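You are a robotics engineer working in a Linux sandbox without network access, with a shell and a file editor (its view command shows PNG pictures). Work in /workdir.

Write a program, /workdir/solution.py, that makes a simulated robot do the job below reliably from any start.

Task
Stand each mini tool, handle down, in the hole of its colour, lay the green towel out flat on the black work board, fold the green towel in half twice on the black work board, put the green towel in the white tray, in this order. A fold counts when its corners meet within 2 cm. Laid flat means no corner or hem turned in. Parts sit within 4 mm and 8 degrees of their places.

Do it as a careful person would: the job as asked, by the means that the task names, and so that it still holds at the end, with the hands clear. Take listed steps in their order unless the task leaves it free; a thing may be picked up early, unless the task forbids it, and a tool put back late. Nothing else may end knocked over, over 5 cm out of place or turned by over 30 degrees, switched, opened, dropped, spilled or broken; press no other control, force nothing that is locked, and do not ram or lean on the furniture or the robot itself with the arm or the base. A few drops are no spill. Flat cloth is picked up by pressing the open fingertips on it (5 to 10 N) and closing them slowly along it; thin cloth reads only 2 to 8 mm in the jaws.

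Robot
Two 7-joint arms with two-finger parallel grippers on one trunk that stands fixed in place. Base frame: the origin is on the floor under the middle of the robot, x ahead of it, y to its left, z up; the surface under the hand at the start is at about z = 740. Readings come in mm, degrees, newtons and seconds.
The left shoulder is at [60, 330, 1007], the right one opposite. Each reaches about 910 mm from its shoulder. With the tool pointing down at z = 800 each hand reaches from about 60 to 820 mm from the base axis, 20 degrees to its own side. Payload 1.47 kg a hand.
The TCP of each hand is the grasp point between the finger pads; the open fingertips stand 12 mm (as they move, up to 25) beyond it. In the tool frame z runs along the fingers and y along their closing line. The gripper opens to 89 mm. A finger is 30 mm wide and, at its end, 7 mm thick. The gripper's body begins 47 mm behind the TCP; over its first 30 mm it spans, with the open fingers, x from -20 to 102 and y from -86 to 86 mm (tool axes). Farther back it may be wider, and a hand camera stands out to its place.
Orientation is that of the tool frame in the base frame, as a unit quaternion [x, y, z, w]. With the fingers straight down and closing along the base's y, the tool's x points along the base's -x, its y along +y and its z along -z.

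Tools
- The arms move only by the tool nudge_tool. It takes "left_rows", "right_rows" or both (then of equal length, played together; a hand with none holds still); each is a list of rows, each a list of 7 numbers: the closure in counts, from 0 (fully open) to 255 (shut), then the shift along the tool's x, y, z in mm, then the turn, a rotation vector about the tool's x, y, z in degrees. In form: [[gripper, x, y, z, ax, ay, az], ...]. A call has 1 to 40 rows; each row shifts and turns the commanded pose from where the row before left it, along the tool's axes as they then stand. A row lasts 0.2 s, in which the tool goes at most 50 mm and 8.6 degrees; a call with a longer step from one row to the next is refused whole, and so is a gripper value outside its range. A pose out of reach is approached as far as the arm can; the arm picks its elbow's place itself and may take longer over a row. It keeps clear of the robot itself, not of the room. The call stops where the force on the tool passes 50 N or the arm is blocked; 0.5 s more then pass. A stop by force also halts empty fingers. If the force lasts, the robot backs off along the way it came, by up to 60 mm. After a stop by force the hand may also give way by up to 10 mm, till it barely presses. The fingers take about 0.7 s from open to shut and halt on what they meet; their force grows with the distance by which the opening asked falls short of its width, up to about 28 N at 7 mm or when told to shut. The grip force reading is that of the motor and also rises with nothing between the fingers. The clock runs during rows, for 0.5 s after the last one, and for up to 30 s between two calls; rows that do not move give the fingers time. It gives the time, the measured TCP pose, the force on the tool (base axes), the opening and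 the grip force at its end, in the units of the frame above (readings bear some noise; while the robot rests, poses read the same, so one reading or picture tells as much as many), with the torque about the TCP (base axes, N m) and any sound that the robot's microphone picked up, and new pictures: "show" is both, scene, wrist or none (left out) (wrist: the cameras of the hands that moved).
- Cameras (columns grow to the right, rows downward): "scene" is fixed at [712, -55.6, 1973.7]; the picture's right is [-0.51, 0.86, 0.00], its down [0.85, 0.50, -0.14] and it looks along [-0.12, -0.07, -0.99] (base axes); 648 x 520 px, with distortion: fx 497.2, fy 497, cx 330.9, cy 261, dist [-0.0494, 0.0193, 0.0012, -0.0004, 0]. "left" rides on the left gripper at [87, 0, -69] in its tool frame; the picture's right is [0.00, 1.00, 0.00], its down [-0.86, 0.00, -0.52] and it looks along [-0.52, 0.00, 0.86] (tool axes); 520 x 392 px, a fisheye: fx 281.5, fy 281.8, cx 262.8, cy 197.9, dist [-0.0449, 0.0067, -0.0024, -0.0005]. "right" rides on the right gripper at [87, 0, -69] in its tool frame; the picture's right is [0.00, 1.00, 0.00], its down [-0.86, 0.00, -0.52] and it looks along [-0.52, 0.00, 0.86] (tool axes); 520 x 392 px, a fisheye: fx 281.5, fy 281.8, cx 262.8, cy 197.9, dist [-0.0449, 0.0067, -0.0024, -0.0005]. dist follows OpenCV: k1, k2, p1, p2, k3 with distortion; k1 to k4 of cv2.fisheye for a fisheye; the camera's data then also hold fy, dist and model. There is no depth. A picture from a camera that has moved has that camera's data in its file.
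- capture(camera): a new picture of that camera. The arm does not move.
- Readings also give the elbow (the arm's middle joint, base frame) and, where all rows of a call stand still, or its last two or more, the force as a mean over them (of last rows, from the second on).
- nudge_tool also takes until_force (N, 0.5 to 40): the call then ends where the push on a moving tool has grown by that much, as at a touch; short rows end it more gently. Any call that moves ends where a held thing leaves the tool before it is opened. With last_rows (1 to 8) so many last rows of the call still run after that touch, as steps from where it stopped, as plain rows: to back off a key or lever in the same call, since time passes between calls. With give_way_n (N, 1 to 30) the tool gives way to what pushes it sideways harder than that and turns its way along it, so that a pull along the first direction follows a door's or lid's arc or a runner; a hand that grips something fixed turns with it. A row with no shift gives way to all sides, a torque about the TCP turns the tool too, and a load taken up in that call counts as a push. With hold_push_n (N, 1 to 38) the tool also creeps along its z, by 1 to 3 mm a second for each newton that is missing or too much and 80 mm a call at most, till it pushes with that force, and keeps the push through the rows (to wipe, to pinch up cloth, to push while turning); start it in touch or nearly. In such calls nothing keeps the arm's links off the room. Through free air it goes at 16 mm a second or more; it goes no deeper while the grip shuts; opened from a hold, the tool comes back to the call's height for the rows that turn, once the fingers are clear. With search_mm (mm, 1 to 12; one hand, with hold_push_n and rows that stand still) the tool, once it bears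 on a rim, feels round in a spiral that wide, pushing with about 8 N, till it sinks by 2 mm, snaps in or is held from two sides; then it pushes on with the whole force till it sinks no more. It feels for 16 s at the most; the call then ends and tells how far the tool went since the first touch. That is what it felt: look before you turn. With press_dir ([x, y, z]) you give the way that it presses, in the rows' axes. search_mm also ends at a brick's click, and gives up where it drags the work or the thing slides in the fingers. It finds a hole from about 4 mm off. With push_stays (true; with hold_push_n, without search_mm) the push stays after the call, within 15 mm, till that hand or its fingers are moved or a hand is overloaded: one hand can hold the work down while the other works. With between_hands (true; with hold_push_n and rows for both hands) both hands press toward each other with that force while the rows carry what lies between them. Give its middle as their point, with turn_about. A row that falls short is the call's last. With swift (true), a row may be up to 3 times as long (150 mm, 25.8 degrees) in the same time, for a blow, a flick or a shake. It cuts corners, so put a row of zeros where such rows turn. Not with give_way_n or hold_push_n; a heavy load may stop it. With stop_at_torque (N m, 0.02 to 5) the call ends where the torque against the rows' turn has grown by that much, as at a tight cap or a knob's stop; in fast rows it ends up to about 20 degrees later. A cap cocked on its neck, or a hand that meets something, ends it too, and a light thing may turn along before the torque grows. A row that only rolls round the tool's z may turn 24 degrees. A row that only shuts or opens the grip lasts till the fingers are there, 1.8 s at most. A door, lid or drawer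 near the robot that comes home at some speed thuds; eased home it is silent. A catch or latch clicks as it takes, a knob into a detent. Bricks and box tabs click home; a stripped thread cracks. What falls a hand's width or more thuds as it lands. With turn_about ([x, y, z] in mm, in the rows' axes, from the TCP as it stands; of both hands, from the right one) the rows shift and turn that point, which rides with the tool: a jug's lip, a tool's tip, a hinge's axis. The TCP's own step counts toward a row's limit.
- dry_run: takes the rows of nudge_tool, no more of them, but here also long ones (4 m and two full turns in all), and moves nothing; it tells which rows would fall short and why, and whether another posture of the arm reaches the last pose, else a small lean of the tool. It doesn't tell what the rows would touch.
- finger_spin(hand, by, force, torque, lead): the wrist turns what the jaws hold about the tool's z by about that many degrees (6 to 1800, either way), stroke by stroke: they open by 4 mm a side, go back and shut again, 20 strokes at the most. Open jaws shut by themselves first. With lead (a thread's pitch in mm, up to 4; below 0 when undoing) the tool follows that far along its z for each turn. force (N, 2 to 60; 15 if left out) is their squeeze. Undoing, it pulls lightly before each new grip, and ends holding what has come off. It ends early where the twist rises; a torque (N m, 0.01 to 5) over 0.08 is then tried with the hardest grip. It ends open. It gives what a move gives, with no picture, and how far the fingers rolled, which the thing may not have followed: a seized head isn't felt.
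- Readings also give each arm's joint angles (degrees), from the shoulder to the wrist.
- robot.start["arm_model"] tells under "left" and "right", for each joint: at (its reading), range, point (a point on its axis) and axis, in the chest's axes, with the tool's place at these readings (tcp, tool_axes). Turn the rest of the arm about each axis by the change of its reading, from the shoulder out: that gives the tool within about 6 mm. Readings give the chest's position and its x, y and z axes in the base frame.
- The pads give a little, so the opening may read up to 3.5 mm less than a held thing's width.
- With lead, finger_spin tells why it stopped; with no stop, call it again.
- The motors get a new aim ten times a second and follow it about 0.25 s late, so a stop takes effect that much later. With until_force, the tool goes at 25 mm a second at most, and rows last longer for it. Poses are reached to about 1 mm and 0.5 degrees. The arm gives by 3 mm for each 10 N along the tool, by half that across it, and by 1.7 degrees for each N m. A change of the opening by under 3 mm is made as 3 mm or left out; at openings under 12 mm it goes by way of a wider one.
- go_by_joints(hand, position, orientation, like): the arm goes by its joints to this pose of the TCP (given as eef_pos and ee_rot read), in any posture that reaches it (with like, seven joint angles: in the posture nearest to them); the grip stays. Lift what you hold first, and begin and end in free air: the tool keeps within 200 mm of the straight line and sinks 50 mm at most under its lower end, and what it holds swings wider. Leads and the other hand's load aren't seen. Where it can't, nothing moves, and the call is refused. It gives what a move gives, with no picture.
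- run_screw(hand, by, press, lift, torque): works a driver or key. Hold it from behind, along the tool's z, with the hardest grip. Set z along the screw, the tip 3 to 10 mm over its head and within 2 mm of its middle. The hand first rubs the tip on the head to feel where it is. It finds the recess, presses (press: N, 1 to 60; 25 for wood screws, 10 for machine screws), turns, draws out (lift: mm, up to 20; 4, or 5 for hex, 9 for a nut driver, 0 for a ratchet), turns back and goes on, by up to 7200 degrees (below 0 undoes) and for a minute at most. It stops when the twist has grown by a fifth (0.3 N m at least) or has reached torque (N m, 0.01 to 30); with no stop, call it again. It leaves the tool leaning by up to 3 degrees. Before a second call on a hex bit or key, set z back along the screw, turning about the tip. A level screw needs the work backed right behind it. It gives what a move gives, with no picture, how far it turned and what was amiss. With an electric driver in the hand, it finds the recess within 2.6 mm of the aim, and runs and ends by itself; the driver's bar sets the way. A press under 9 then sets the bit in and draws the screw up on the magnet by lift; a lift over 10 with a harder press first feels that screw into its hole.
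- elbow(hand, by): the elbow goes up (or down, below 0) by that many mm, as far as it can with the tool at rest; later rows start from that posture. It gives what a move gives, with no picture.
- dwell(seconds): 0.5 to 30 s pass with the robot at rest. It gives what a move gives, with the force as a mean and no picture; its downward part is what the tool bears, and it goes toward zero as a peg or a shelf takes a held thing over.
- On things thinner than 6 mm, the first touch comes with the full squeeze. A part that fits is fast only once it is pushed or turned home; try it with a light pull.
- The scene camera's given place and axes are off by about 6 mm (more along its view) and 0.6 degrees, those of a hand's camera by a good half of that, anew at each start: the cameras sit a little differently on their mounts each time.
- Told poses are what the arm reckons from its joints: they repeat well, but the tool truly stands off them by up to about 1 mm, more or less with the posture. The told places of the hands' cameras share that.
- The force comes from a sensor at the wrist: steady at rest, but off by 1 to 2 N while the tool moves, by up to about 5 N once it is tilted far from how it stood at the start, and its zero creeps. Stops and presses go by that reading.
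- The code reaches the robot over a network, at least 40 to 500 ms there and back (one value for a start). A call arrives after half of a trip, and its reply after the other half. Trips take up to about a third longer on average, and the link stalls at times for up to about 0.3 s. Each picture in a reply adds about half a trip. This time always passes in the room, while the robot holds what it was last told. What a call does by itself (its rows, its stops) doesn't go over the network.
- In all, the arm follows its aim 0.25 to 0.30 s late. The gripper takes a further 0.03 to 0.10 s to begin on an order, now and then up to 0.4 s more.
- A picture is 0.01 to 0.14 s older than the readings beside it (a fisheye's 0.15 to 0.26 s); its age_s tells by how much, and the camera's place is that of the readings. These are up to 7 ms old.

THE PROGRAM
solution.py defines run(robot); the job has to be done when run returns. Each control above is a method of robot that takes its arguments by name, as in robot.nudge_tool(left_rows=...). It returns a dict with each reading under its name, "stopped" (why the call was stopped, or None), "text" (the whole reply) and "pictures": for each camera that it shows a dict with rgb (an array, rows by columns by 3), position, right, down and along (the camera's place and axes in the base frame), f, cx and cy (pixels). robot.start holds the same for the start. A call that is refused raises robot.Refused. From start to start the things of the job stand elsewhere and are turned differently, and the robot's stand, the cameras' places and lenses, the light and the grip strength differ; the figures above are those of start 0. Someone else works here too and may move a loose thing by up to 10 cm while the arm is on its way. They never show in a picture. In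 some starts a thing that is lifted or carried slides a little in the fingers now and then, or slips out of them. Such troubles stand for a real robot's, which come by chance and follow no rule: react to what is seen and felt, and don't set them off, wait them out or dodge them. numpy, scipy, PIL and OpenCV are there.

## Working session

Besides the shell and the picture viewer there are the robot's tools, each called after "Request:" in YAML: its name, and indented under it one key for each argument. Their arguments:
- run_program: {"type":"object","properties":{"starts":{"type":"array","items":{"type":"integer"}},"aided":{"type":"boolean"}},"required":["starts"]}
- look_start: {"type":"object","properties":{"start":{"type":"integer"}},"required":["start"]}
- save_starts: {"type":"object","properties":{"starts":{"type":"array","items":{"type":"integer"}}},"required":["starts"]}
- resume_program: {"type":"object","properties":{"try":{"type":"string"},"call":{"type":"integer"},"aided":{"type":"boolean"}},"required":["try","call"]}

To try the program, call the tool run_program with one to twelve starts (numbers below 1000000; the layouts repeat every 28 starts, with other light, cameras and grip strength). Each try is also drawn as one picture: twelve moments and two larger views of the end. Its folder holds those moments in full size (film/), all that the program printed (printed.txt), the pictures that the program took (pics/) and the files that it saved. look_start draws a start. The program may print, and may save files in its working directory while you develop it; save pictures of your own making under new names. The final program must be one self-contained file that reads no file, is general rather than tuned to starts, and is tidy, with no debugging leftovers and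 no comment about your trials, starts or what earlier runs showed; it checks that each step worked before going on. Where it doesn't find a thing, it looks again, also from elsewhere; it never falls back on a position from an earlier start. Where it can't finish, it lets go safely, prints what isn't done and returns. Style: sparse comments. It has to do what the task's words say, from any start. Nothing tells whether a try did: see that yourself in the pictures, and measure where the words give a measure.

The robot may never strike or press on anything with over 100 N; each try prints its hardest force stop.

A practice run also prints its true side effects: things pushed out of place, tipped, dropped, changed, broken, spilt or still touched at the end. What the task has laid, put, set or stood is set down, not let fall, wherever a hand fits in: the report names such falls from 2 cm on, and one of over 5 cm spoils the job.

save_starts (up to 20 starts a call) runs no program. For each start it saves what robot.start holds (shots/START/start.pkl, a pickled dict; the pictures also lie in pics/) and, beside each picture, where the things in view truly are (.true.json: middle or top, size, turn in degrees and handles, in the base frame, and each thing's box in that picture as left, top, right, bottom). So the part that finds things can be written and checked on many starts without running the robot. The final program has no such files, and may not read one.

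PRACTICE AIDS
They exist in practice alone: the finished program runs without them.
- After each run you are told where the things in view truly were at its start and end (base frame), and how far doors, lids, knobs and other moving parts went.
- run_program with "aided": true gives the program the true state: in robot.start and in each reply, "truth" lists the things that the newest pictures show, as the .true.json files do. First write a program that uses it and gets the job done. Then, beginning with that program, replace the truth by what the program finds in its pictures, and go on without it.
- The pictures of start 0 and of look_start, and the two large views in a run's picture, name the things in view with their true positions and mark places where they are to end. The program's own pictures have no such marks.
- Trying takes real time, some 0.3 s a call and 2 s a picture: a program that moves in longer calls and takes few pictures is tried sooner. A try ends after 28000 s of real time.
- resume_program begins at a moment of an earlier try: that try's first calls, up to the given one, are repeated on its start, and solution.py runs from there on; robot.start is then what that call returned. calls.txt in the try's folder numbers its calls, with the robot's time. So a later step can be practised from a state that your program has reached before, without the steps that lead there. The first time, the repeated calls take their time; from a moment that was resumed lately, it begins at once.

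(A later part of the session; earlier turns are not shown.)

Request:
run_program:
  starts: [252,254,255,256,258,259,260,261,262,264,266,268]
  aided: true

```text
start 252: the program ran to its end; ended at 353 s after 129 calls; force stops 0; side effects: none; picture: runs/045_start252/film.png
truly, at the start (base frame, mm): mini trowel middle [485.0, 230.0, 756.0], turned 179.0 degrees; mini dibber middle [529.0, 234.0, 756.0], turned 179.0 degrees; mini rake middle [573.0, 232.0, 758.0], turned 179.0 degrees; mini brush middle [617.0, 236.0, 756.0], turned 178.0 degrees; mini spade middle [661.0, 234.0, 756.0], turned 179.0 degrees; mini lifter middle [705.0, 233.0, 756.0], turned 179.0 degrees; mini tamper middle [749.0, 238.0, 756.0], turned 179.0 degrees; mini pick middle [793.0, 232.0, 756.0], turned 180.0 degrees; green towel middle [662.0, -113.0, 750.0], its own corners [[427.0, 11.0, 748.0], [468.0, -287.0, 752.0], [887.0, -232.0, 750.0], [846.0, 65.0, 750.0]], 100% lying open; black work board top [725.0, -135.0, 749.0], turned -90.0 degrees; tray top [625.0, -460.0, 753.0], turned -90.0 degrees; black work board middle [725.0, -135.0, 744.0], turned -90.0 degrees; tool block middle [640.0, 93.0, 769.0], turned 0.0 degrees
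truly, at the end (base frame, mm): mini trowel middle [485.0, 230.0, 756.0], turned 179.0 degrees; mini dibber middle [529.0, 234.0, 756.0], turned 179.0 degrees; mini rake middle [573.0, 232.0, 758.0], turned 179.0 degrees; mini brush middle [617.0, 236.0, 756.0], turned 178.0 degrees; mini spade middle [661.0, 234.0, 756.0], turned 179.0 degrees; mini lifter middle [705.0, 233.0, 756.0], turned 179.0 degrees; mini tamper middle [749.0, 238.0, 756.0], turned 179.0 degrees; mini pick middle [793.0, 232.0, 756.0], turned 180.0 degrees; green towel middle [604.0, -455.0, 758.0], its own corners [[503.0, -390.0, 754.0], [510.0, -391.0, 760.0], [512.0, -400.0, 763.0], [517.0, -394.0, 754.0]], 26% lying open; black work board top [725.0, -135.0, 749.0], turned -90.0 degrees; tray top [625.0, -460.0, 753.0], turned -90.0 degrees; white tray middle [625.0, -460.0, 764.0], turned -90.0 degrees; tool block middle [640.0, 93.0, 769.0], turned 0.0 degrees; planted trough middle [495.0, -810.0, 790.0], turned -90.0 degrees; tube end middle [377.0, -719.0, 755.0], turned 37.0 degrees; tube end middle [333.0, -719.0, 755.0], turned 48.0 degrees
truly, parts that move: light switch rocker turns from -7 (shut) to 7 (open) degrees: 7 at the start, 7 to 7 on the way, 7 at the end

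start 254: the program ran to its end; ended at 266 s after 102 calls; force stops 0; side effects: none; picture: runs/045_start254/film.png
truly, at the start (base frame, mm): mini trowel middle [485.0, 230.0, 756.0], turned 179.0 degrees; mini dibber middle [529.0, 234.0, 756.0], turned 179.0 degrees; mini rake middle [573.0, 232.0, 758.0], turned 179.0 degrees; mini brush middle [617.0, 236.0, 756.0], turned 178.0 degrees; mini spade middle [661.0, 234.0, 756.0], turned 179.0 degrees; mini lifter middle [705.0, 233.0, 756.0], turned 179.0 degrees; mini tamper middle [749.0, 238.0, 756.0], turned 179.0 degrees; mini pick middle [793.0, 232.0, 756.0], turned 180.0 degrees; green towel middle [699.0, -161.0, 750.0], its own corners [[466.0, -32.0, 750.0], [502.0, -329.0, 752.0], [922.0, -284.0, 750.0], [886.0, 14.0, 750.0]], 100% lying open; black work board top [725.0, -135.0, 749.0], turned -90.0 degrees; tray top [625.0, -460.0, 753.0], turned -90.0 degrees; white tray middle [625.0, -460.0, 764.0], turned -90.0 degrees
truly, at the end (base frame, mm): mini trowel middle [485.0, 230.0, 756.0], turned 179.0 degrees; mini dibber middle [529.0, 234.0, 756.0], turned 179.0 degrees; mini rake middle [573.0, 232.0, 758.0], turned 179.0 degrees; mini brush middle [617.0, 236.0, 756.0], turned 178.0 degrees; mini spade middle [661.0, 234.0, 756.0], turned 179.0 degrees; mini lifter middle [705.0, 233.0, 756.0], turned 179.0 degrees; mini tamper middle [749.0, 238.0, 756.0], turned 179.0 degrees; mini pick middle [793.0, 232.0, 756.0], turned 180.0 degrees; green towel middle [609.0, -451.0, 758.0], its own corners [[507.0, -391.0, 754.0], [512.0, -393.0, 756.0], [514.0, -406.0, 760.0], [523.0, -388.0, 754.0]], 26% lying open; black work board top [725.0, -135.0, 749.0],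 turned -90.0 degrees; tray top [625.0, -460.0, 753.0], turned -90.0 degrees; white tray middle [625.0, -460.0, 764.0], turned -90.0 degrees; tool block middle [640.0, 93.0, 769.0], turned 0.0 degrees; planted trough middle [495.0, -810.0, 790.0], turned -90.0 degrees; tube end middle [377.0, -719.0, 755.0], turned 37.0 degrees; tube end middle [333.0, -719.0, 755.0], turned 48.0 degrees

start 255: the program ran to its end; ended at 332 s after 119 calls; force stops 0; side effects: none; picture: runs/045_start255/film.png
truly, at the start (base frame, mm): mini trowel middle [485.0, 180.0, 756.0], turned 179.0 degrees; mini dibber middle [529.0, 184.0, 756.0], turned 179.0 degrees; mini rake middle [573.0, 182.0, 758.0], turned 179.0 degrees; mini brush middle [617.0, 186.0, 756.0], turned 178.0 degrees; mini spade middle [661.0, 184.0, 756.0], turned 179.0 degrees; mini lifter middle [705.0, 183.0, 756.0], turned 179.0 degrees; mini tamper middle [749.0, 188.0, 756.0], turned 179.0 degrees; mini pick middle [793.0, 182.0, 756.0], turned 180.0 degrees; green towel middle [652.0, -182.0, 750.0], its own corners [[407.0, -82.0, 741.0], [476.0, -373.0, 752.0], [888.0, -279.0, 750.0], [818.0, 13.0, 750.0]], 100% lying open; black work board top [725.0, -185.0, 749.0], turned -90.0 degrees; tray top [625.0, -510.0, 753.0], turned -90.0 degrees
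truly, at the end (base frame, mm): mini trowel middle [485.0, 180.0, 756.0], turned 179.0 degrees; mini dibber middle [529.0, 184.0, 756.0], turned 179.0 degrees; mini rake middle [573.0, 182.0, 758.0], turned 179.0 degrees; mini brush middle [617.0, 186.0, 756.0], turned 178.0 degrees; mini spade middle [661.0, 184.0, 756.0], turned 179.0 degrees; mini lifter middle [705.0, 183.0, 756.0], turned 179.0 degrees; mini tamper middle [749.0, 188.0, 756.0], turned 179.0 degrees; mini pick middle [793.0, 182.0, 756.0], turned 180.0 degrees; green towel middle [633.0, -509.0, 757.0], its own corners [[526.0, -437.0, 755.0], [528.0, -439.0, 757.0], [532.0, -454.0, 759.0], [537.0, -445.0, 754.0]], 27% lying open; black work board top [725.0, -185.0, 749.0], turned -90.0 degrees; tray top [625.0, -510.0, 753.0], turned -90.0 degrees; white tray middle [625.0, -510.0, 764.0], turned -90.0 degrees; tool block middle [640.0, 43.0, 769.0], turned 0.0 degrees; planted trough middle [495.0, -860.0, 790.0], turned -90.0 degrees; tube end middle [377.0, -769.0, 755.0], turned 37.0 degrees; tube end middle [333.0, -769.0, 755.0], turned 48.0 degrees

start 256: the program ran to its end; ended at 287 s after 100 calls; force stops 0; side effects: none; picture: runs/045_start256/film.png
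truly, at the start (base frame, mm): mini trowel middle [485.0, 230.0, 756.0], turned 179.0 degrees; mini dibber middle [529.0, 234.0, 756.0], turned 179.0 degrees; mini rake middle [573.0, 232.0, 758.0], turned 179.0 degrees; mini brush middle [617.0, 236.0, 756.0], turned 178.0 degrees; mini spade middle [661.0, 234.0, 756.0], turned 179.0 degrees; mini lifter middle [705.0, 233.0, 756.0], turned 179.0 degrees; mini tamper middle [749.0, 238.0, 756.0], turned 179.0 degrees; mini pick middle [793.0, 232.0, 756.0], turned 180.0 degrees; green towel middle [628.0, -124.0, 749.0], its own corners [[402.0, 14.0, 741.0], [425.0, -285.0, 743.0], [846.0, -256.0, 750.0], [822.0, 44.0, 750.0]], 100% lying open; black work board top [725.0, -135.0, 749.0], turned -90.0 degrees; tray top [625.0, -460.0, 753.0], turned -90.0 degrees; black work board middle [725.0, -135.0, 744.0], turned -90.0 degrees; tool block middle [640.0, 93.0, 769.0], turned 0.0 degrees
truly, at the end (base frame, mm): mini trowel middle [485.0, 230.0, 756.0], turned 179.0 degrees; mini dibber middle [529.0, 234.0, 756.0], turned 179.0 degrees; mini rake middle [573.0, 232.0, 758.0], turned 179.0 degrees; mini brush middle [617.0, 236.0, 756.0], turned 178.0 degrees; mini spade middle [661.0, 234.0, 756.0], turned 179.0 degrees; mini lifter middle [705.0, 233.0, 756.0], turned 179.0 degrees; mini tamper middle [749.0, 238.0, 756.0], turned 179.0 degrees; mini pick middle [793.0, 232.0, 756.0], turned 180.0 degrees; green towel middle [636.0, -456.0, 757.0], its own corners [[529.0, -395.0, 755.0], [529.0, -388.0, 757.0], [529.0, -402.0, 759.0], [541.0, -399.0, 754.0]], 28% lying open; black work board top [725.0, -135.0, 749.0], turned -90.0 degrees; tray top [625.0, -460.0, 753.0], turned -90.0 degrees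; white tray middle [625.0, -460.0, 764.0], turned -90.0 degrees; tool block middle [640.0, 93.0, 769.0], turned 0.0 degrees; planted trough middle [495.0, -810.0, 790.0], turned -90.0 degrees; tube end middle [377.0, -719.0, 755.0], turned 37.0 degrees; tube end middle [333.0, -719.0, 755.0], turned 48.0 degrees

start 258: the program ran to its end; ended at 276 s after 104 calls; force stops 0; side effects: none; picture: runs/045_start258/film.png
truly, at the start (base frame, mm): mini trowel middle [485.0, 230.0, 756.0], turned 179.0 degrees; mini dibber middle [529.0, 234.0, 756.0], turned 179.0 degrees; mini rake middle [573.0, 232.0, 758.0], turned 179.0 degrees; mini brush middle [617.0, 236.0, 756.0], turned 178.0 degrees; mini spade middle [661.0, 234.0, 756.0], turned 179.0 degrees; mini lifter middle [705.0, 233.0, 756.0], turned 179.0 degrees; mini tamper middle [749.0, 238.0, 756.0], turned 179.0 degrees; mini pick middle [793.0, 232.0, 756.0], turned 180.0 degrees; green towel middle [669.0, -176.0, 750.0], its own corners [[460.0, -11.0, 750.0], [447.0, -311.0, 752.0], [869.0, -333.0, 750.0], [882.0, -33.0, 750.0]], 100% lying open; black work board top [725.0, -135.0, 749.0], turned -90.0 degrees; tray top [625.0, -460.0, 753.0], turned -90.0 degrees; black work board middle [725.0, -135.0, 744.0], turned -90.0 degrees; tool block middle [640.0, 93.0, 769.0], turned 0.0 degrees
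truly, at the end (base frame, mm): mini trowel middle [485.0, 230.0, 756.0], turned 179.0 degrees; mini dibber middle [529.0, 234.0, 756.0], turned 179.0 degrees; mini rake middle [573.0, 232.0, 758.0], turned 179.0 degrees; mini brush middle [617.0, 236.0, 756.0], turned 178.0 degrees; mini spade middle [661.0, 234.0, 756.0], turned 179.0 degrees; mini lifter middle [705.0, 233.0, 756.0], turned 179.0 degrees; mini tamper middle [749.0, 238.0, 756.0], turned 179.0 degrees; mini pick middle [793.0, 232.0, 756.0], turned 180.0 degrees; green towel middle [607.0, -461.0, 758.0], its own corners [[517.0, -386.0, 755.0], [518.0, -388.0, 757.0], [519.0, -403.0, 759.0], [526.0, -392.0, 754.0]], 26% lying open; black work board top [725.0, -135.0, 749.0], turned -90.0 degrees; tray top [625.0, -460.0, 753.0], turned -90.0 degrees; white tray middle [625.0, -460.0, 764.0], turned -90.0 degrees; tool block middle [640.0, 93.0, 769.0], turned 0.0 degrees; planted trough middle [495.0, -810.0, 790.0], turned -90.0 degrees; tube end middle [333.0, -719.0, 755.0], turned 48.0 degrees

start 259: the program ran to its end; ended at 361 s after 142 calls; force stops 0; side effects: td towel is still touched; picture: runs/045_start259/film.png
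truly, at the start (base frame, mm): mini trowel middle [485.0, 230.0, 756.0], turned 179.0 degrees; mini dibber middle [529.0, 234.0, 756.0], turned 179.0 degrees; mini rake middle [573.0, 232.0, 758.0], turned 179.0 degrees; mini brush middle [617.0, 236.0, 756.0], turned 178.0 degrees; mini spade middle [661.0, 234.0, 756.0], turned 179.0 degrees; mini lifter middle [705.0, 233.0, 756.0], turned 179.0 degrees; mini tamper middle [749.0, 238.0, 756.0], turned 179.0 degrees; mini pick middle [793.0, 232.0, 756.0], turned 180.0 degrees; green towel middle [634.0, -102.0, 749.0], its own corners [[386.0, -10.0, 741.0], [464.0, -299.0, 752.0], [873.0, -189.0, 750.0], [792.0, 96.0, 750.0]], 100% lying open; black work board top [725.0, -135.0, 749.0], turned -90.0 degrees; tray top [625.0, -460.0, 753.0], turned -90.0 degrees; black work board middle [725.0, -135.0, 744.0], turned -90.0 degrees; white tray middle [625.0, -460.0, 764.0], turned -90.0 degrees
truly, at the end (base frame, mm): mini trowel middle [485.0, 230.0, 756.0], turned 179.0 degrees; mini dibber middle [529.0, 234.0, 756.0], turned 179.0 degrees; mini rake middle [573.0, 232.0, 758.0], turned 179.0 degrees; mini brush middle [617.0, 236.0, 756.0], turned 178.0 degrees; mini spade middle [661.0, 234.0, 756.0], turned 179.0 degrees; mini lifter middle [705.0, 233.0, 756.0], turned 179.0 degrees; mini tamper middle [749.0, 238.0, 756.0], turned 179.0 degrees; mini pick middle [793.0, 232.0, 756.0], turned 180.0 degrees; green towel middle [679.0, -137.0, 784.0], its own corners [[554.0, 29.0, 750.0], [539.0, -269.0, 752.0], [804.0, -297.0, 750.0], [821.0, 1.0, 750.0]], 64% lying open; black work board top [725.0, -135.0, 749.0], turned -90.0 degrees; tray top [625.0, -460.0, 753.0], turned -90.0 degrees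; tool block middle [644.0, 110.0, 769.0], turned 8.0 degrees; black work board middle [725.0, -135.0, 744.0], turned -90.0 degrees; white tray middle [625.0, -460.0, 764.0], turned -90.0 degrees
truly, parts that move: light switch rocker turns from -7 (shut) to 7 (open) degrees: 7 at the start, 7 to 7 on the way, 7 at the end

start 260: the program ran to its end; ended at 375 s after 149 calls; force stops 0; side effects: none; picture: runs/045_start260/film.png
truly, at the start (base frame, mm): mini trowel middle [485.0, 230.0, 756.0], turned 179.0 degrees; mini dibber middle [529.0, 234.0, 756.0], turned 179.0 degrees; mini rake middle [573.0, 232.0, 758.0], turned 179.0 degrees; mini brush middle [617.0, 236.0, 756.0], turned 178.0 degrees; mini spade middle [661.0, 234.0, 756.0], turned 179.0 degrees; mini lifter middle [705.0, 233.0, 756.0], turned 179.0 degrees; mini tamper middle [749.0, 238.0, 756.0], turned 179.0 degrees; mini pick middle [793.0, 232.0, 756.0], turned 180.0 degrees; green towel middle [680.0, -112.0, 750.0], its own corners [[480.0, 63.0, 750.0], [452.0, -236.0, 752.0], [872.0, -279.0, 750.0], [899.0, 20.0, 750.0]], 100% lying open; black work board top [725.0, -135.0, 749.0], turned -90.0 degrees; tray top [625.0, -460.0, 753.0], turned -90.0 degrees
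truly, at the end (base frame, mm): mini trowel middle [485.0, 230.0, 756.0], turned 179.0 degrees; mini dibber middle [529.0, 234.0, 756.0], turned 179.0 degrees; mini rake middle [573.0, 232.0, 758.0], turned 179.0 degrees; mini brush middle [617.0, 236.0, 756.0], turned 178.0 degrees; mini spade middle [661.0, 234.0, 756.0], turned 179.0 degrees; mini lifter middle [705.0, 233.0, 756.0], turned 179.0 degrees; mini tamper middle [749.0, 238.0, 756.0], turned 179.0 degrees; mini pick middle [793.0, 232.0, 756.0], turned 180.0 degrees; green towel middle [622.0, -457.0, 756.0], its own corners [[514.0, -393.0, 755.0], [520.0, -392.0, 758.0], [521.0, -403.0, 760.0], [521.0, -395.0, 754.0]], 26% lying open; black work board top [725.0, -135.0, 749.0], turned -90.0 degrees; tray top [625.0, -460.0, 753.0], turned -90.0 degrees; white tray middle [625.0, -460.0, 764.0], turned -90.0 degrees; tool block middle [641.0, 94.0, 769.0], turned 0.0 degrees; planted trough middle [495.0, -810.0, 790.0], turned -90.0 degrees; tube end middle [333.0, -719.0, 755.0], turned 48.0 degrees
truly, parts that move: light switch rocker turns from -7 (shut) to 7 (open) degrees: 7 at the start, 7 to 7 on the way, 7 at the end

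start 261: the program ran to its end; ended at 383 s after 139 calls; force stops 0; side effects: none; picture: runs/045_start261/film.png
truly, at the start (base frame, mm): mini trowel middle [485.0, 230.0, 756.0], turned 179.0 degrees; mini dibber middle [529.0, 234.0, 756.0], turned 179.0 degrees; mini rake middle [573.0, 232.0, 758.0], turned 179.0 degrees; mini brush middle [617.0, 236.0, 756.0], turned 178.0 degrees; mini spade middle [661.0, 234.0, 756.0], turned 179.0 degrees; mini lifter middle [705.0, 233.0, 756.0], turned 179.0 degrees; mini tamper middle [749.0, 238.0, 756.0], turned 179.0 degrees; mini pick middle [793.0, 232.0, 756.0], turned 180.0 degrees; green towel middle [671.0, -121.0, 750.0], its own corners [[418.0, -43.0, 743.0], [513.0, -328.0, 752.0], [915.0, -195.0, 750.0], [816.0, 88.0, 750.0]], 100% lying open; black work board top [725.0, -135.0, 749.0], turned -90.0 degrees; tray top [625.0, -460.0, 753.0], turned -90.0 degrees; black work board middle [725.0, -135.0, 744.0], turned -90.0 degrees; tool block middle [640.0, 95.0, 770.0], turned 1.0 degrees; white tray middle [625.0, -460.0, 764.0], turned -90.0 degrees
truly, at the end (base frame, mm): mini trowel middle [485.0, 230.0, 756.0], turned 179.0 degrees; mini dibber middle [529.0, 234.0, 756.0], turned 179.0 degrees; mini rake middle [573.0, 232.0, 758.0], turned 179.0 degrees; mini brush middle [617.0, 236.0, 756.0], turned 178.0 degrees; mini spade middle [661.0, 234.0, 756.0], turned 179.0 degrees; mini lifter middle [705.0, 233.0, 756.0], turned 179.0 degrees; mini tamper middle [749.0, 238.0, 756.0], turned 179.0 degrees; mini pick middle [793.0, 232.0, 756.0], turned 180.0 degrees; green towel middle [643.0, -463.0, 766.0], its own corners [[523.0, -401.0, 755.0], [672.0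, -486.0, 758.0], [567.0, -378.0, 756.0], [525.0, -400.0, 754.0]], 26% lying open; black work board top [725.0, -135.0, 749.0], turned -90.0 degrees; tray top [625.0, -460.0, 753.0], turned -90.0 degrees; white tray middle [625.0, -460.0, 764.0], turned -90.0 degrees; tool block middle [639.0, 95.0, 769.0], turned 1.0 degrees; planted trough middle [495.0, -810.0, 790.0], turned -90.0 degrees; tube end middle [377.0, -719.0, 755.0], turned 37.0 degrees; tube end middle [333.0, -719.0, 755.0], turned 48.0 degrees
truly, parts that move: light switch rocker turns from -7 (shut) to 7 (open) degrees: 7 at the start, 7 to 7 on the way, 7 at the end

start 262: the program ran to its end; ended at 239 s after 95 calls; force stops 0; side effects: none; picture: runs/045_start262/film.png
truly, at the start (base frame, mm): mini trowel middle [485.0, 230.0, 756.0], turned 179.0 degrees; mini dibber middle [529.0, 234.0, 756.0], turned 179.0 degrees; mini rake middle [573.0, 232.0, 758.0], turned 179.0 degrees; mini brush middle [617.0, 236.0, 756.0], turned 178.0 degrees; mini spade middle [661.0, 234.0, 756.0], turned 179.0 degrees; mini lifter middle [705.0, 233.0, 756.0], turned 179.0 degrees; mini tamper middle [749.0, 238.0, 756.0], turned 179.0 degrees; mini pick middle [793.0, 232.0, 756.0], turned 180.0 degrees; green towel middle [663.0, -121.0, 750.0], its own corners [[440.0, 25.0, 750.0], [454.0, -275.0, 752.0], [876.0, -260.0, 750.0], [863.0, 40.0, 750.0]], 100% lying open; black work board top [725.0, -135.0, 749.0], turned -90.0 degrees; tray top [625.0, -460.0, 753.0], turned -90.0 degrees
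truly, at the end (base frame, mm): mini trowel middle [485.0, 230.0, 756.0], turned 179.0 degrees; mini dibber middle [529.0, 234.0, 756.0], turned 179.0 degrees; mini rake middle [573.0, 232.0, 758.0], turned 179.0 degrees; mini brush middle [617.0, 236.0, 756.0], turned 178.0 degrees; mini spade middle [661.0, 234.0, 756.0], turned 179.0 degrees; mini lifter middle [705.0, 233.0, 756.0], turned 179.0 degrees; mini tamper middle [749.0, 238.0, 756.0], turned 179.0 degrees; mini pick middle [793.0, 232.0, 756.0], turned 180.0 degrees; green towel middle [654.0, -161.0, 750.0], its own corners [[422.0, -37.0, 744.0], [466.0, -332.0, 752.0], [881.0, -276.0, 750.0], [825.0, 19.0, 750.0]], 100% lying open; black work board top [725.0, -135.0, 749.0], turned -90.0 degrees; tray top [625.0, -460.0, 753.0], turned -90.0 degrees; tool block middle [640.0, 93.0, 769.0], turned 0.0 degrees; black work board middle [725.0, -135.0, 744.0], turned -90.0 degrees; white tray middle [625.0, -460.0, 764.0], turned -90.0 degrees
truly, parts that move: light switch rocker turns from -7 (shut) to 7 (open) degrees: 7 at the start, 7 to 7 on the way, 7 at the end

start 264: the program ran to its end; ended at 328 s after 110 calls; force stops 0; side effects: none; picture: runs/045_start264/film.png
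truly, at the start (base frame, mm): mini trowel middle [485.0, 130.0, 756.0], turned 179.0 degrees; mini dibber middle [529.0, 134.0, 756.0], turned 179.0 degrees; mini rake middle [573.0, 132.0, 758.0], turned 179.0 degrees; mini brush middle [617.0, 136.0, 756.0], turned 178.0 degrees; mini spade middle [661.0, 133.0, 756.0], turned 179.0 degrees; mini lifter middle [705.0, 133.0, 756.0], turned 179.0 degrees; mini tamper middle [749.0, 137.0, 756.0], turned 179.0 degrees; mini pick middle [793.0, 132.0, 756.0], turned 180.0 degrees; green towel middle [725.0, -255.0, 750.0], its own corners [[531.0, -73.0, 750.0], [492.0, -370.0, 752.0], [911.0, -430.0, 750.0], [949.0, -132.0, 750.0]], 100% lying open; black work board top [725.0, -235.0, 749.0], turned -90.0 degrees; tray top [625.0, -560.0, 753.0], turned -90.0 degrees; white tray middle [625.0, -560.0, 764.0], turned -90.0 degrees; black work board middle [725.0, -235.0, 744.0], turned -90.0 degrees
truly, at the end (base frame, mm): mini trowel middle [485.0, 130.0, 756.0], turned 179.0 degrees; mini dibber middle [529.0, 134.0, 756.0], turned 179.0 degrees; mini rake middle [573.0, 132.0, 758.0], turned 179.0 degrees; mini brush middle [617.0, 136.0, 756.0], turned 178.0 degrees; mini spade middle [661.0, 133.0, 756.0], turned 179.0 degrees; mini lifter middle [705.0, 133.0, 756.0], turned 179.0 degrees; mini tamper middle [749.0, 137.0, 756.0], turned 179.0 degrees; mini pick middle [793.0, 132.0, 756.0], turned 180.0 degrees; green towel middle [624.0, -556.0, 756.0], its own corners [[513.0, -492.0, 755.0], [521.0, -490.0, 758.0], [525.0, -503.0, 759.0], [521.0, -500.0, 754.0]], 28% lying open; black work board top [725.0, -235.0, 749.0], turned -90.0 degrees; tray top [625.0, -560.0, 753.0], turned -90.0 degrees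; white tray middle [625.0, -560.0, 764.0], turned -90.0 degrees; tool block middle [640.0, -7.0, 769.0], turned 0.0 degrees; planted trough middle [495.0, -910.0, 790.0], turned -90.0 degrees; tube end middle [333.0, -819.0, 755.0], turned 48.0 degrees; tube end middle [289.0, -819.0, 755.0], turned 37.0 degrees
truly, parts that move: light switch rocker turns from -7 (shut) to 7 (open) degrees: 7 at the start, 7 to 7 on the way, 7 at the end

start 266: the program ran to its end; ended at 365 s after 141 calls; force stops 0; side effects: none; picture: runs/045_start266/film.png
truly, at the start (base frame, mm): mini trowel middle [485.0, 130.0, 756.0], turned 179.0 degrees; mini dibber middle [529.0, 134.0, 756.0], turned 179.0 degrees; mini rake middle [573.0, 132.0, 758.0], turned 179.0 degrees; mini brush middle [617.0, 136.0, 756.0], turned 178.0 degrees; mini spade middle [661.0, 134.0, 756.0], turned 179.0 degrees; mini lifter middle [705.0, 133.0, 756.0], turned 179.0 degrees; mini tamper middle [749.0, 138.0, 756.0], turned 179.0 degrees; mini pick middle [793.0, 132.0, 756.0], turned 180.0 degrees; green towel middle [643.0, -218.0, 750.0], its own corners [[398.0, -120.0, 741.0], [470.0, -411.0, 752.0], [880.0, -309.0, 750.0], [804.0, -22.0, 750.0]], 100% lying open; black work board top [725.0, -235.0, 749.0], turned -90.0 degrees; tray top [625.0, -560.0, 753.0], turned -90.0 degrees; tool block middle [638.0, -10.0, 770.0], turned -2.0 degrees; black work board middle [725.0, -235.0, 744.0], turned -90.0 degrees
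truly, at the end (base frame, mm): mini trowel middle [485.0, 130.0, 756.0], turned 179.0 degrees; mini dibber middle [529.0, 134.0, 756.0], turned 179.0 degrees; mini rake middle [573.0, 132.0, 758.0], turned 179.0 degrees; mini brush middle [617.0, 136.0, 756.0], turned 178.0 degrees; mini spade middle [661.0, 134.0, 756.0], turned 179.0 degrees; mini lifter middle [705.0, 133.0, 756.0], turned 179.0 degrees; mini tamper middle [749.0, 138.0, 756.0], turned 179.0 degrees; mini pick middle [793.0, 132.0, 756.0], turned 180.0 degrees; green towel middle [634.0, -561.0, 757.0], its own corners [[524.0, -510.0, 754.0], [525.0, -486.0, 754.0], [527.0, -502.0, 760.0], [539.0, -511.0, 754.0]], 29% lying open; black work board top [725.0, -235.0, 749.0], turned -90.0 degrees; tray top [625.0, -560.0, 753.0], turned -90.0 degrees; white tray middle [625.0, -560.0, 764.0], turned -90.0 degrees; tool block middle [638.0, -10.0, 769.0], turned -2.0 degrees; planted trough middle [495.0, -910.0, 790.0], turned -90.0 degrees; tube end middle [377.0, -819.0, 755.0], turned 37.0 degrees; tube end middle [333.0, -819.0, 755.0], turned 48.0 degrees
truly, parts that move: light switch rocker turns from -7 (shut) to 7 (open) degrees: 7 at the start, 7 to 7 on the way, 7 at the end

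start 268: the program ran to its end; ended at 300 s after 108 calls; force stops 0; side effects: none; picture: runs/045_start268/film.png
truly, at the start (base frame, mm): mini trowel middle [485.0, 130.0, 756.0], turned 179.0 degrees; mini dibber middle [529.0, 134.0, 756.0], turned 179.0 degrees; mini rake middle [573.0, 132.0, 758.0], turned 179.0 degrees; mini brush middle [617.0, 136.0, 756.0], turned 178.0 degrees; mini spade middle [661.0, 134.0, 756.0], turned 179.0 degrees; mini lifter middle [705.0, 133.0, 756.0], turned 179.0 degrees; mini tamper middle [749.0, 138.0, 756.0], turned 179.0 degrees; mini pick middle [793.0, 132.0, 756.0], turned 180.0 degrees; green towel middle [664.0, -220.0, 750.0], its own corners [[437.0, -80.0, 750.0], [459.0, -380.0, 752.0], [881.0, -353.0, 750.0], [859.0, -54.0, 750.0]], 100% lying open; black work board top [725.0, -235.0, 749.0], turned -90.0 degrees; tray top [625.0, -560.0, 753.0], turned -90.0 degrees; tool block middle [640.0, -7.0, 769.0], turned 0.0 degrees; black work board middle [725.0, -235.0, 744.0], turned -90.0 degrees
truly, at the end (base frame, mm): mini trowel middle [485.0, 130.0, 756.0], turned 179.0 degrees; mini dibber middle [529.0, 134.0, 756.0], turned 179.0 degrees; mini rake middle [573.0, 132.0, 758.0], turned 179.0 degrees; mini brush middle [617.0, 136.0, 756.0], turned 178.0 degrees; mini spade middle [661.0, 134.0, 756.0], turned 179.0 degrees; mini lifter middle [705.0, 133.0, 756.0], turned 179.0 degrees; mini tamper middle [749.0, 138.0, 756.0], turned 179.0 degrees; mini pick middle [793.0, 132.0, 756.0], turned 180.0 degrees; green towel middle [673.0, -456.0, 774.0], its own corners [[732.0, -299.0, 753.0], [692.0, -286.0, 762.0], [615.0, -573.0, 754.0], [706.0, -507.0, 786.0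]], 29% lying open; black work board top [725.0, -235.0, 749.0], turned -90.0 degrees; tray top [625.0, -560.0, 753.0], turned -90.0 degrees; white tray middle [625.0, -560.0, 764.0], turned -90.0 degrees; tool block middle [640.0, -7.0, 769.0], turned 0.0 degrees; black work board middle [725.0, -235.0, 744.0], turned -90.0 degrees
```

```bash
cd /workdir; python3 dev/rep.py 045
```

```text
252 s:0; MOVED tool block [ 0.  0. -9.] t 68.8 hand [-0.4 -0.4 11.2]; r2.3/2.6; T-0.4/0.3; CHK -1 -1; CHK 5 -0; F1 [10,-3] [3,-3] [211 211] [301 306]; c2.6/7.6; r2.3/2.6; T-2.2/2.0; T-1.9/2.0; F2 13 5,9 3,4 -6,2 L151 146; rdy 13 ; lip 0.5 -1.7; c7.3/4.3; r7.3/4.3; END 16 -14,4 -7,3 -5,-6 t353
254 po:60,spr:2,s:0; r2.4/2.4; T0.3/0.3; CHK -8 1; CHK 3 1; F1 [13,-1] [-8,-1] [211 207] [300 292]; c3.2/2.8; r2.8/2.8; T3.7/-3.3; T0.1/0.4; F2 15 1,12 -1,-1 -10,3 L147 147; rdy 15 ; lip 0.2 -2.3; c8.4/4.4; r8.4/4.4; END 21 -16,-3 -11,-5 -9,-18 t265
255 pl:15,spr1:1.5,s:-50; r2.8/2.5; T-1.6/1.9; CHK -3 -2; CHK 2 -1; F1 [7,-7] [9,-6] [212 212] [300 310]; c7.3/7.3; r2.5/2.8; T0.5/-0.1; T0.3/0.0; F2 16 9,10 8,9 -5,3 L157 148; rdy 15 ; lip 0.6 -2.4; c7.3/4.5; r7.3/4.5; END 18 -11,8 -9,6 -5,-9 t332
256 po:60,pl:15,s:0; r2.3/2.9; T-0.3/-0.3; CHK -1 -5; CHK 3 -3; F1 [9,-4] [4,-4] [212 211] [302 307]; c7.3/2.9; r2.9/2.9; T-1.1/0.4; T-1.1/0.4; F2 15 4,8 14,5 4,4 L159 139; rdy 15 ; lip 0.4 -2.0; c7.3/4.4; r7.3/4.4; END 16 -12,4 -12,11 -12,-3 t287
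258 spr:2,spr1:1.5,s:0; r2.4/2.4; T-3.1/3.4; CHK -4 -3; CHK -2 -2; F1 [7,-6] [10,-4] [209 213] [301 308]; c6.5/2.7; r2.7/2.7; T-0.5/0.1; T-0.9/0.6; F2 15 8,8 7,6 -4,-1 L155 148; rdy 14 ; lip 0.0 -2.3; c8.2/4.4; r8.2/4.4; END 17 -9,6 -8,4 -7,-11 t276
259 po:60,spr1:1.5,s:0; r2.3/2.3; T-0.4/0.4; CHK 42 -28; PRINT Trying again: the pinch isn't on the towel's middle line; r2.3/2.3; T-0.1/1.0; CHK 37 -27; PRINT Trying again: the pinch isn't on the towel's middle line; r2.3/2.3; T0.4/0.7; CHK 37 -25; raise Trouble("the pinch isn't on the towel's middle line"); <run_path>.Trouble: the pinch isn't on the towel's middle line; PRINT CRASH
260 pl:15,spr:2,s:0; PRINT Trying again: the towel is out of reach; r2.5/2.5; T0.4/0.6; CHK -2 -1; CHK 2 -1; F1 [10,-3] [5,-3] [212 212] [301 308]; c5.9/2.8; r2.5/2.8; T-1.0/2.1; T-1.4/2.4; F2 13 4,9 4,3 -6,1 L154 147; rdy 14 ; lip 0.2 -2.4; c8.4/4.3; r8.4/4.3; END 13 -7,2 -1,3 0,-8 t374
261 po:60,pl:15,spr1:1.5,spr:2,s:0; r2.3/3.3; T-1.0/1.0; CHK 5 -3; CHK 18 -2; F1 [3,0] [-6,-51] [207 189] [296 297]; c2.6/8.2; r2.6/3.3; T21.6/-21.9; T13.9/-14.2; F2 107 -2,4 -40,-97 -14,-16 L130 115; rdy 107 ; lip -0.0 -2.3; c8.2/3.6; r8.2/3.6; END 171 -2,-1 147,-86 42,22 t383
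262 po:70,s:0; r2.3/3.6; T-0.1/0.2; CHK 39 -31; PRINT Trying again: the pinch isn't on the towel's middle line; raise Trouble("the towel doesn't lie flat on the board"); <run_path>.Trouble: the towel doesn't lie flat on the board; PRINT CRASH
264 po:60,spr1:1.5,s:-100; r2.4/2.4; T-2.5/2.9; CHK 0 -6; CHK -2 -7; F1 [5,-7] [7,-6] [208 213] [299 307]; c2.4/6.6; r2.4/2.8; T0.2/-0.1; T0.2/0.0; F2 17 9,6 10,-1 2,-9 L153 137; rdy 16 ; lip -0.2 -2.0; c8.8/4.5; r8.8/4.5; END 16 -8,8 0,10 4,-3 t327
266 pl:15,spr:2,s:-100; r2.3/2.3; T-0.1/0.1; CHK -8 -1; CHK -1 1; F1 [11,-3] [4,-3] [210 214] [301 310]; c6.4/6.4; r2.3/2.9; T-1.0/0.8; T-1.2/1.5; F2 28 3,12 27,10 10,1 L158 165; rdy 28 ; lip 0.2 -3.0; c7.5/4.4; r7.5/4.4; END 28 -15,1 -14,25 -12,9 t364
268 po:70,spr1:1.5,s:-100; r3.7/3.7; T-2.9/2.9; CHK -2 -3; CHK 4 -1; F1 [2,-11] [11,-10] [192 201] [299 302]; c1.6/6.0; r1.6/6.0; T29.8/-29.6; T22.1/-22.0; F2 242 11,3 47,-16 -135,-177 L184 169; PRINT Trying again: the towel didn't slide along; rdy 242 ; lip 0.9 -2.0; c7.1/2.1; r7.1/2.1; END 297 26,208 -14,221 -91,-66 t300
```

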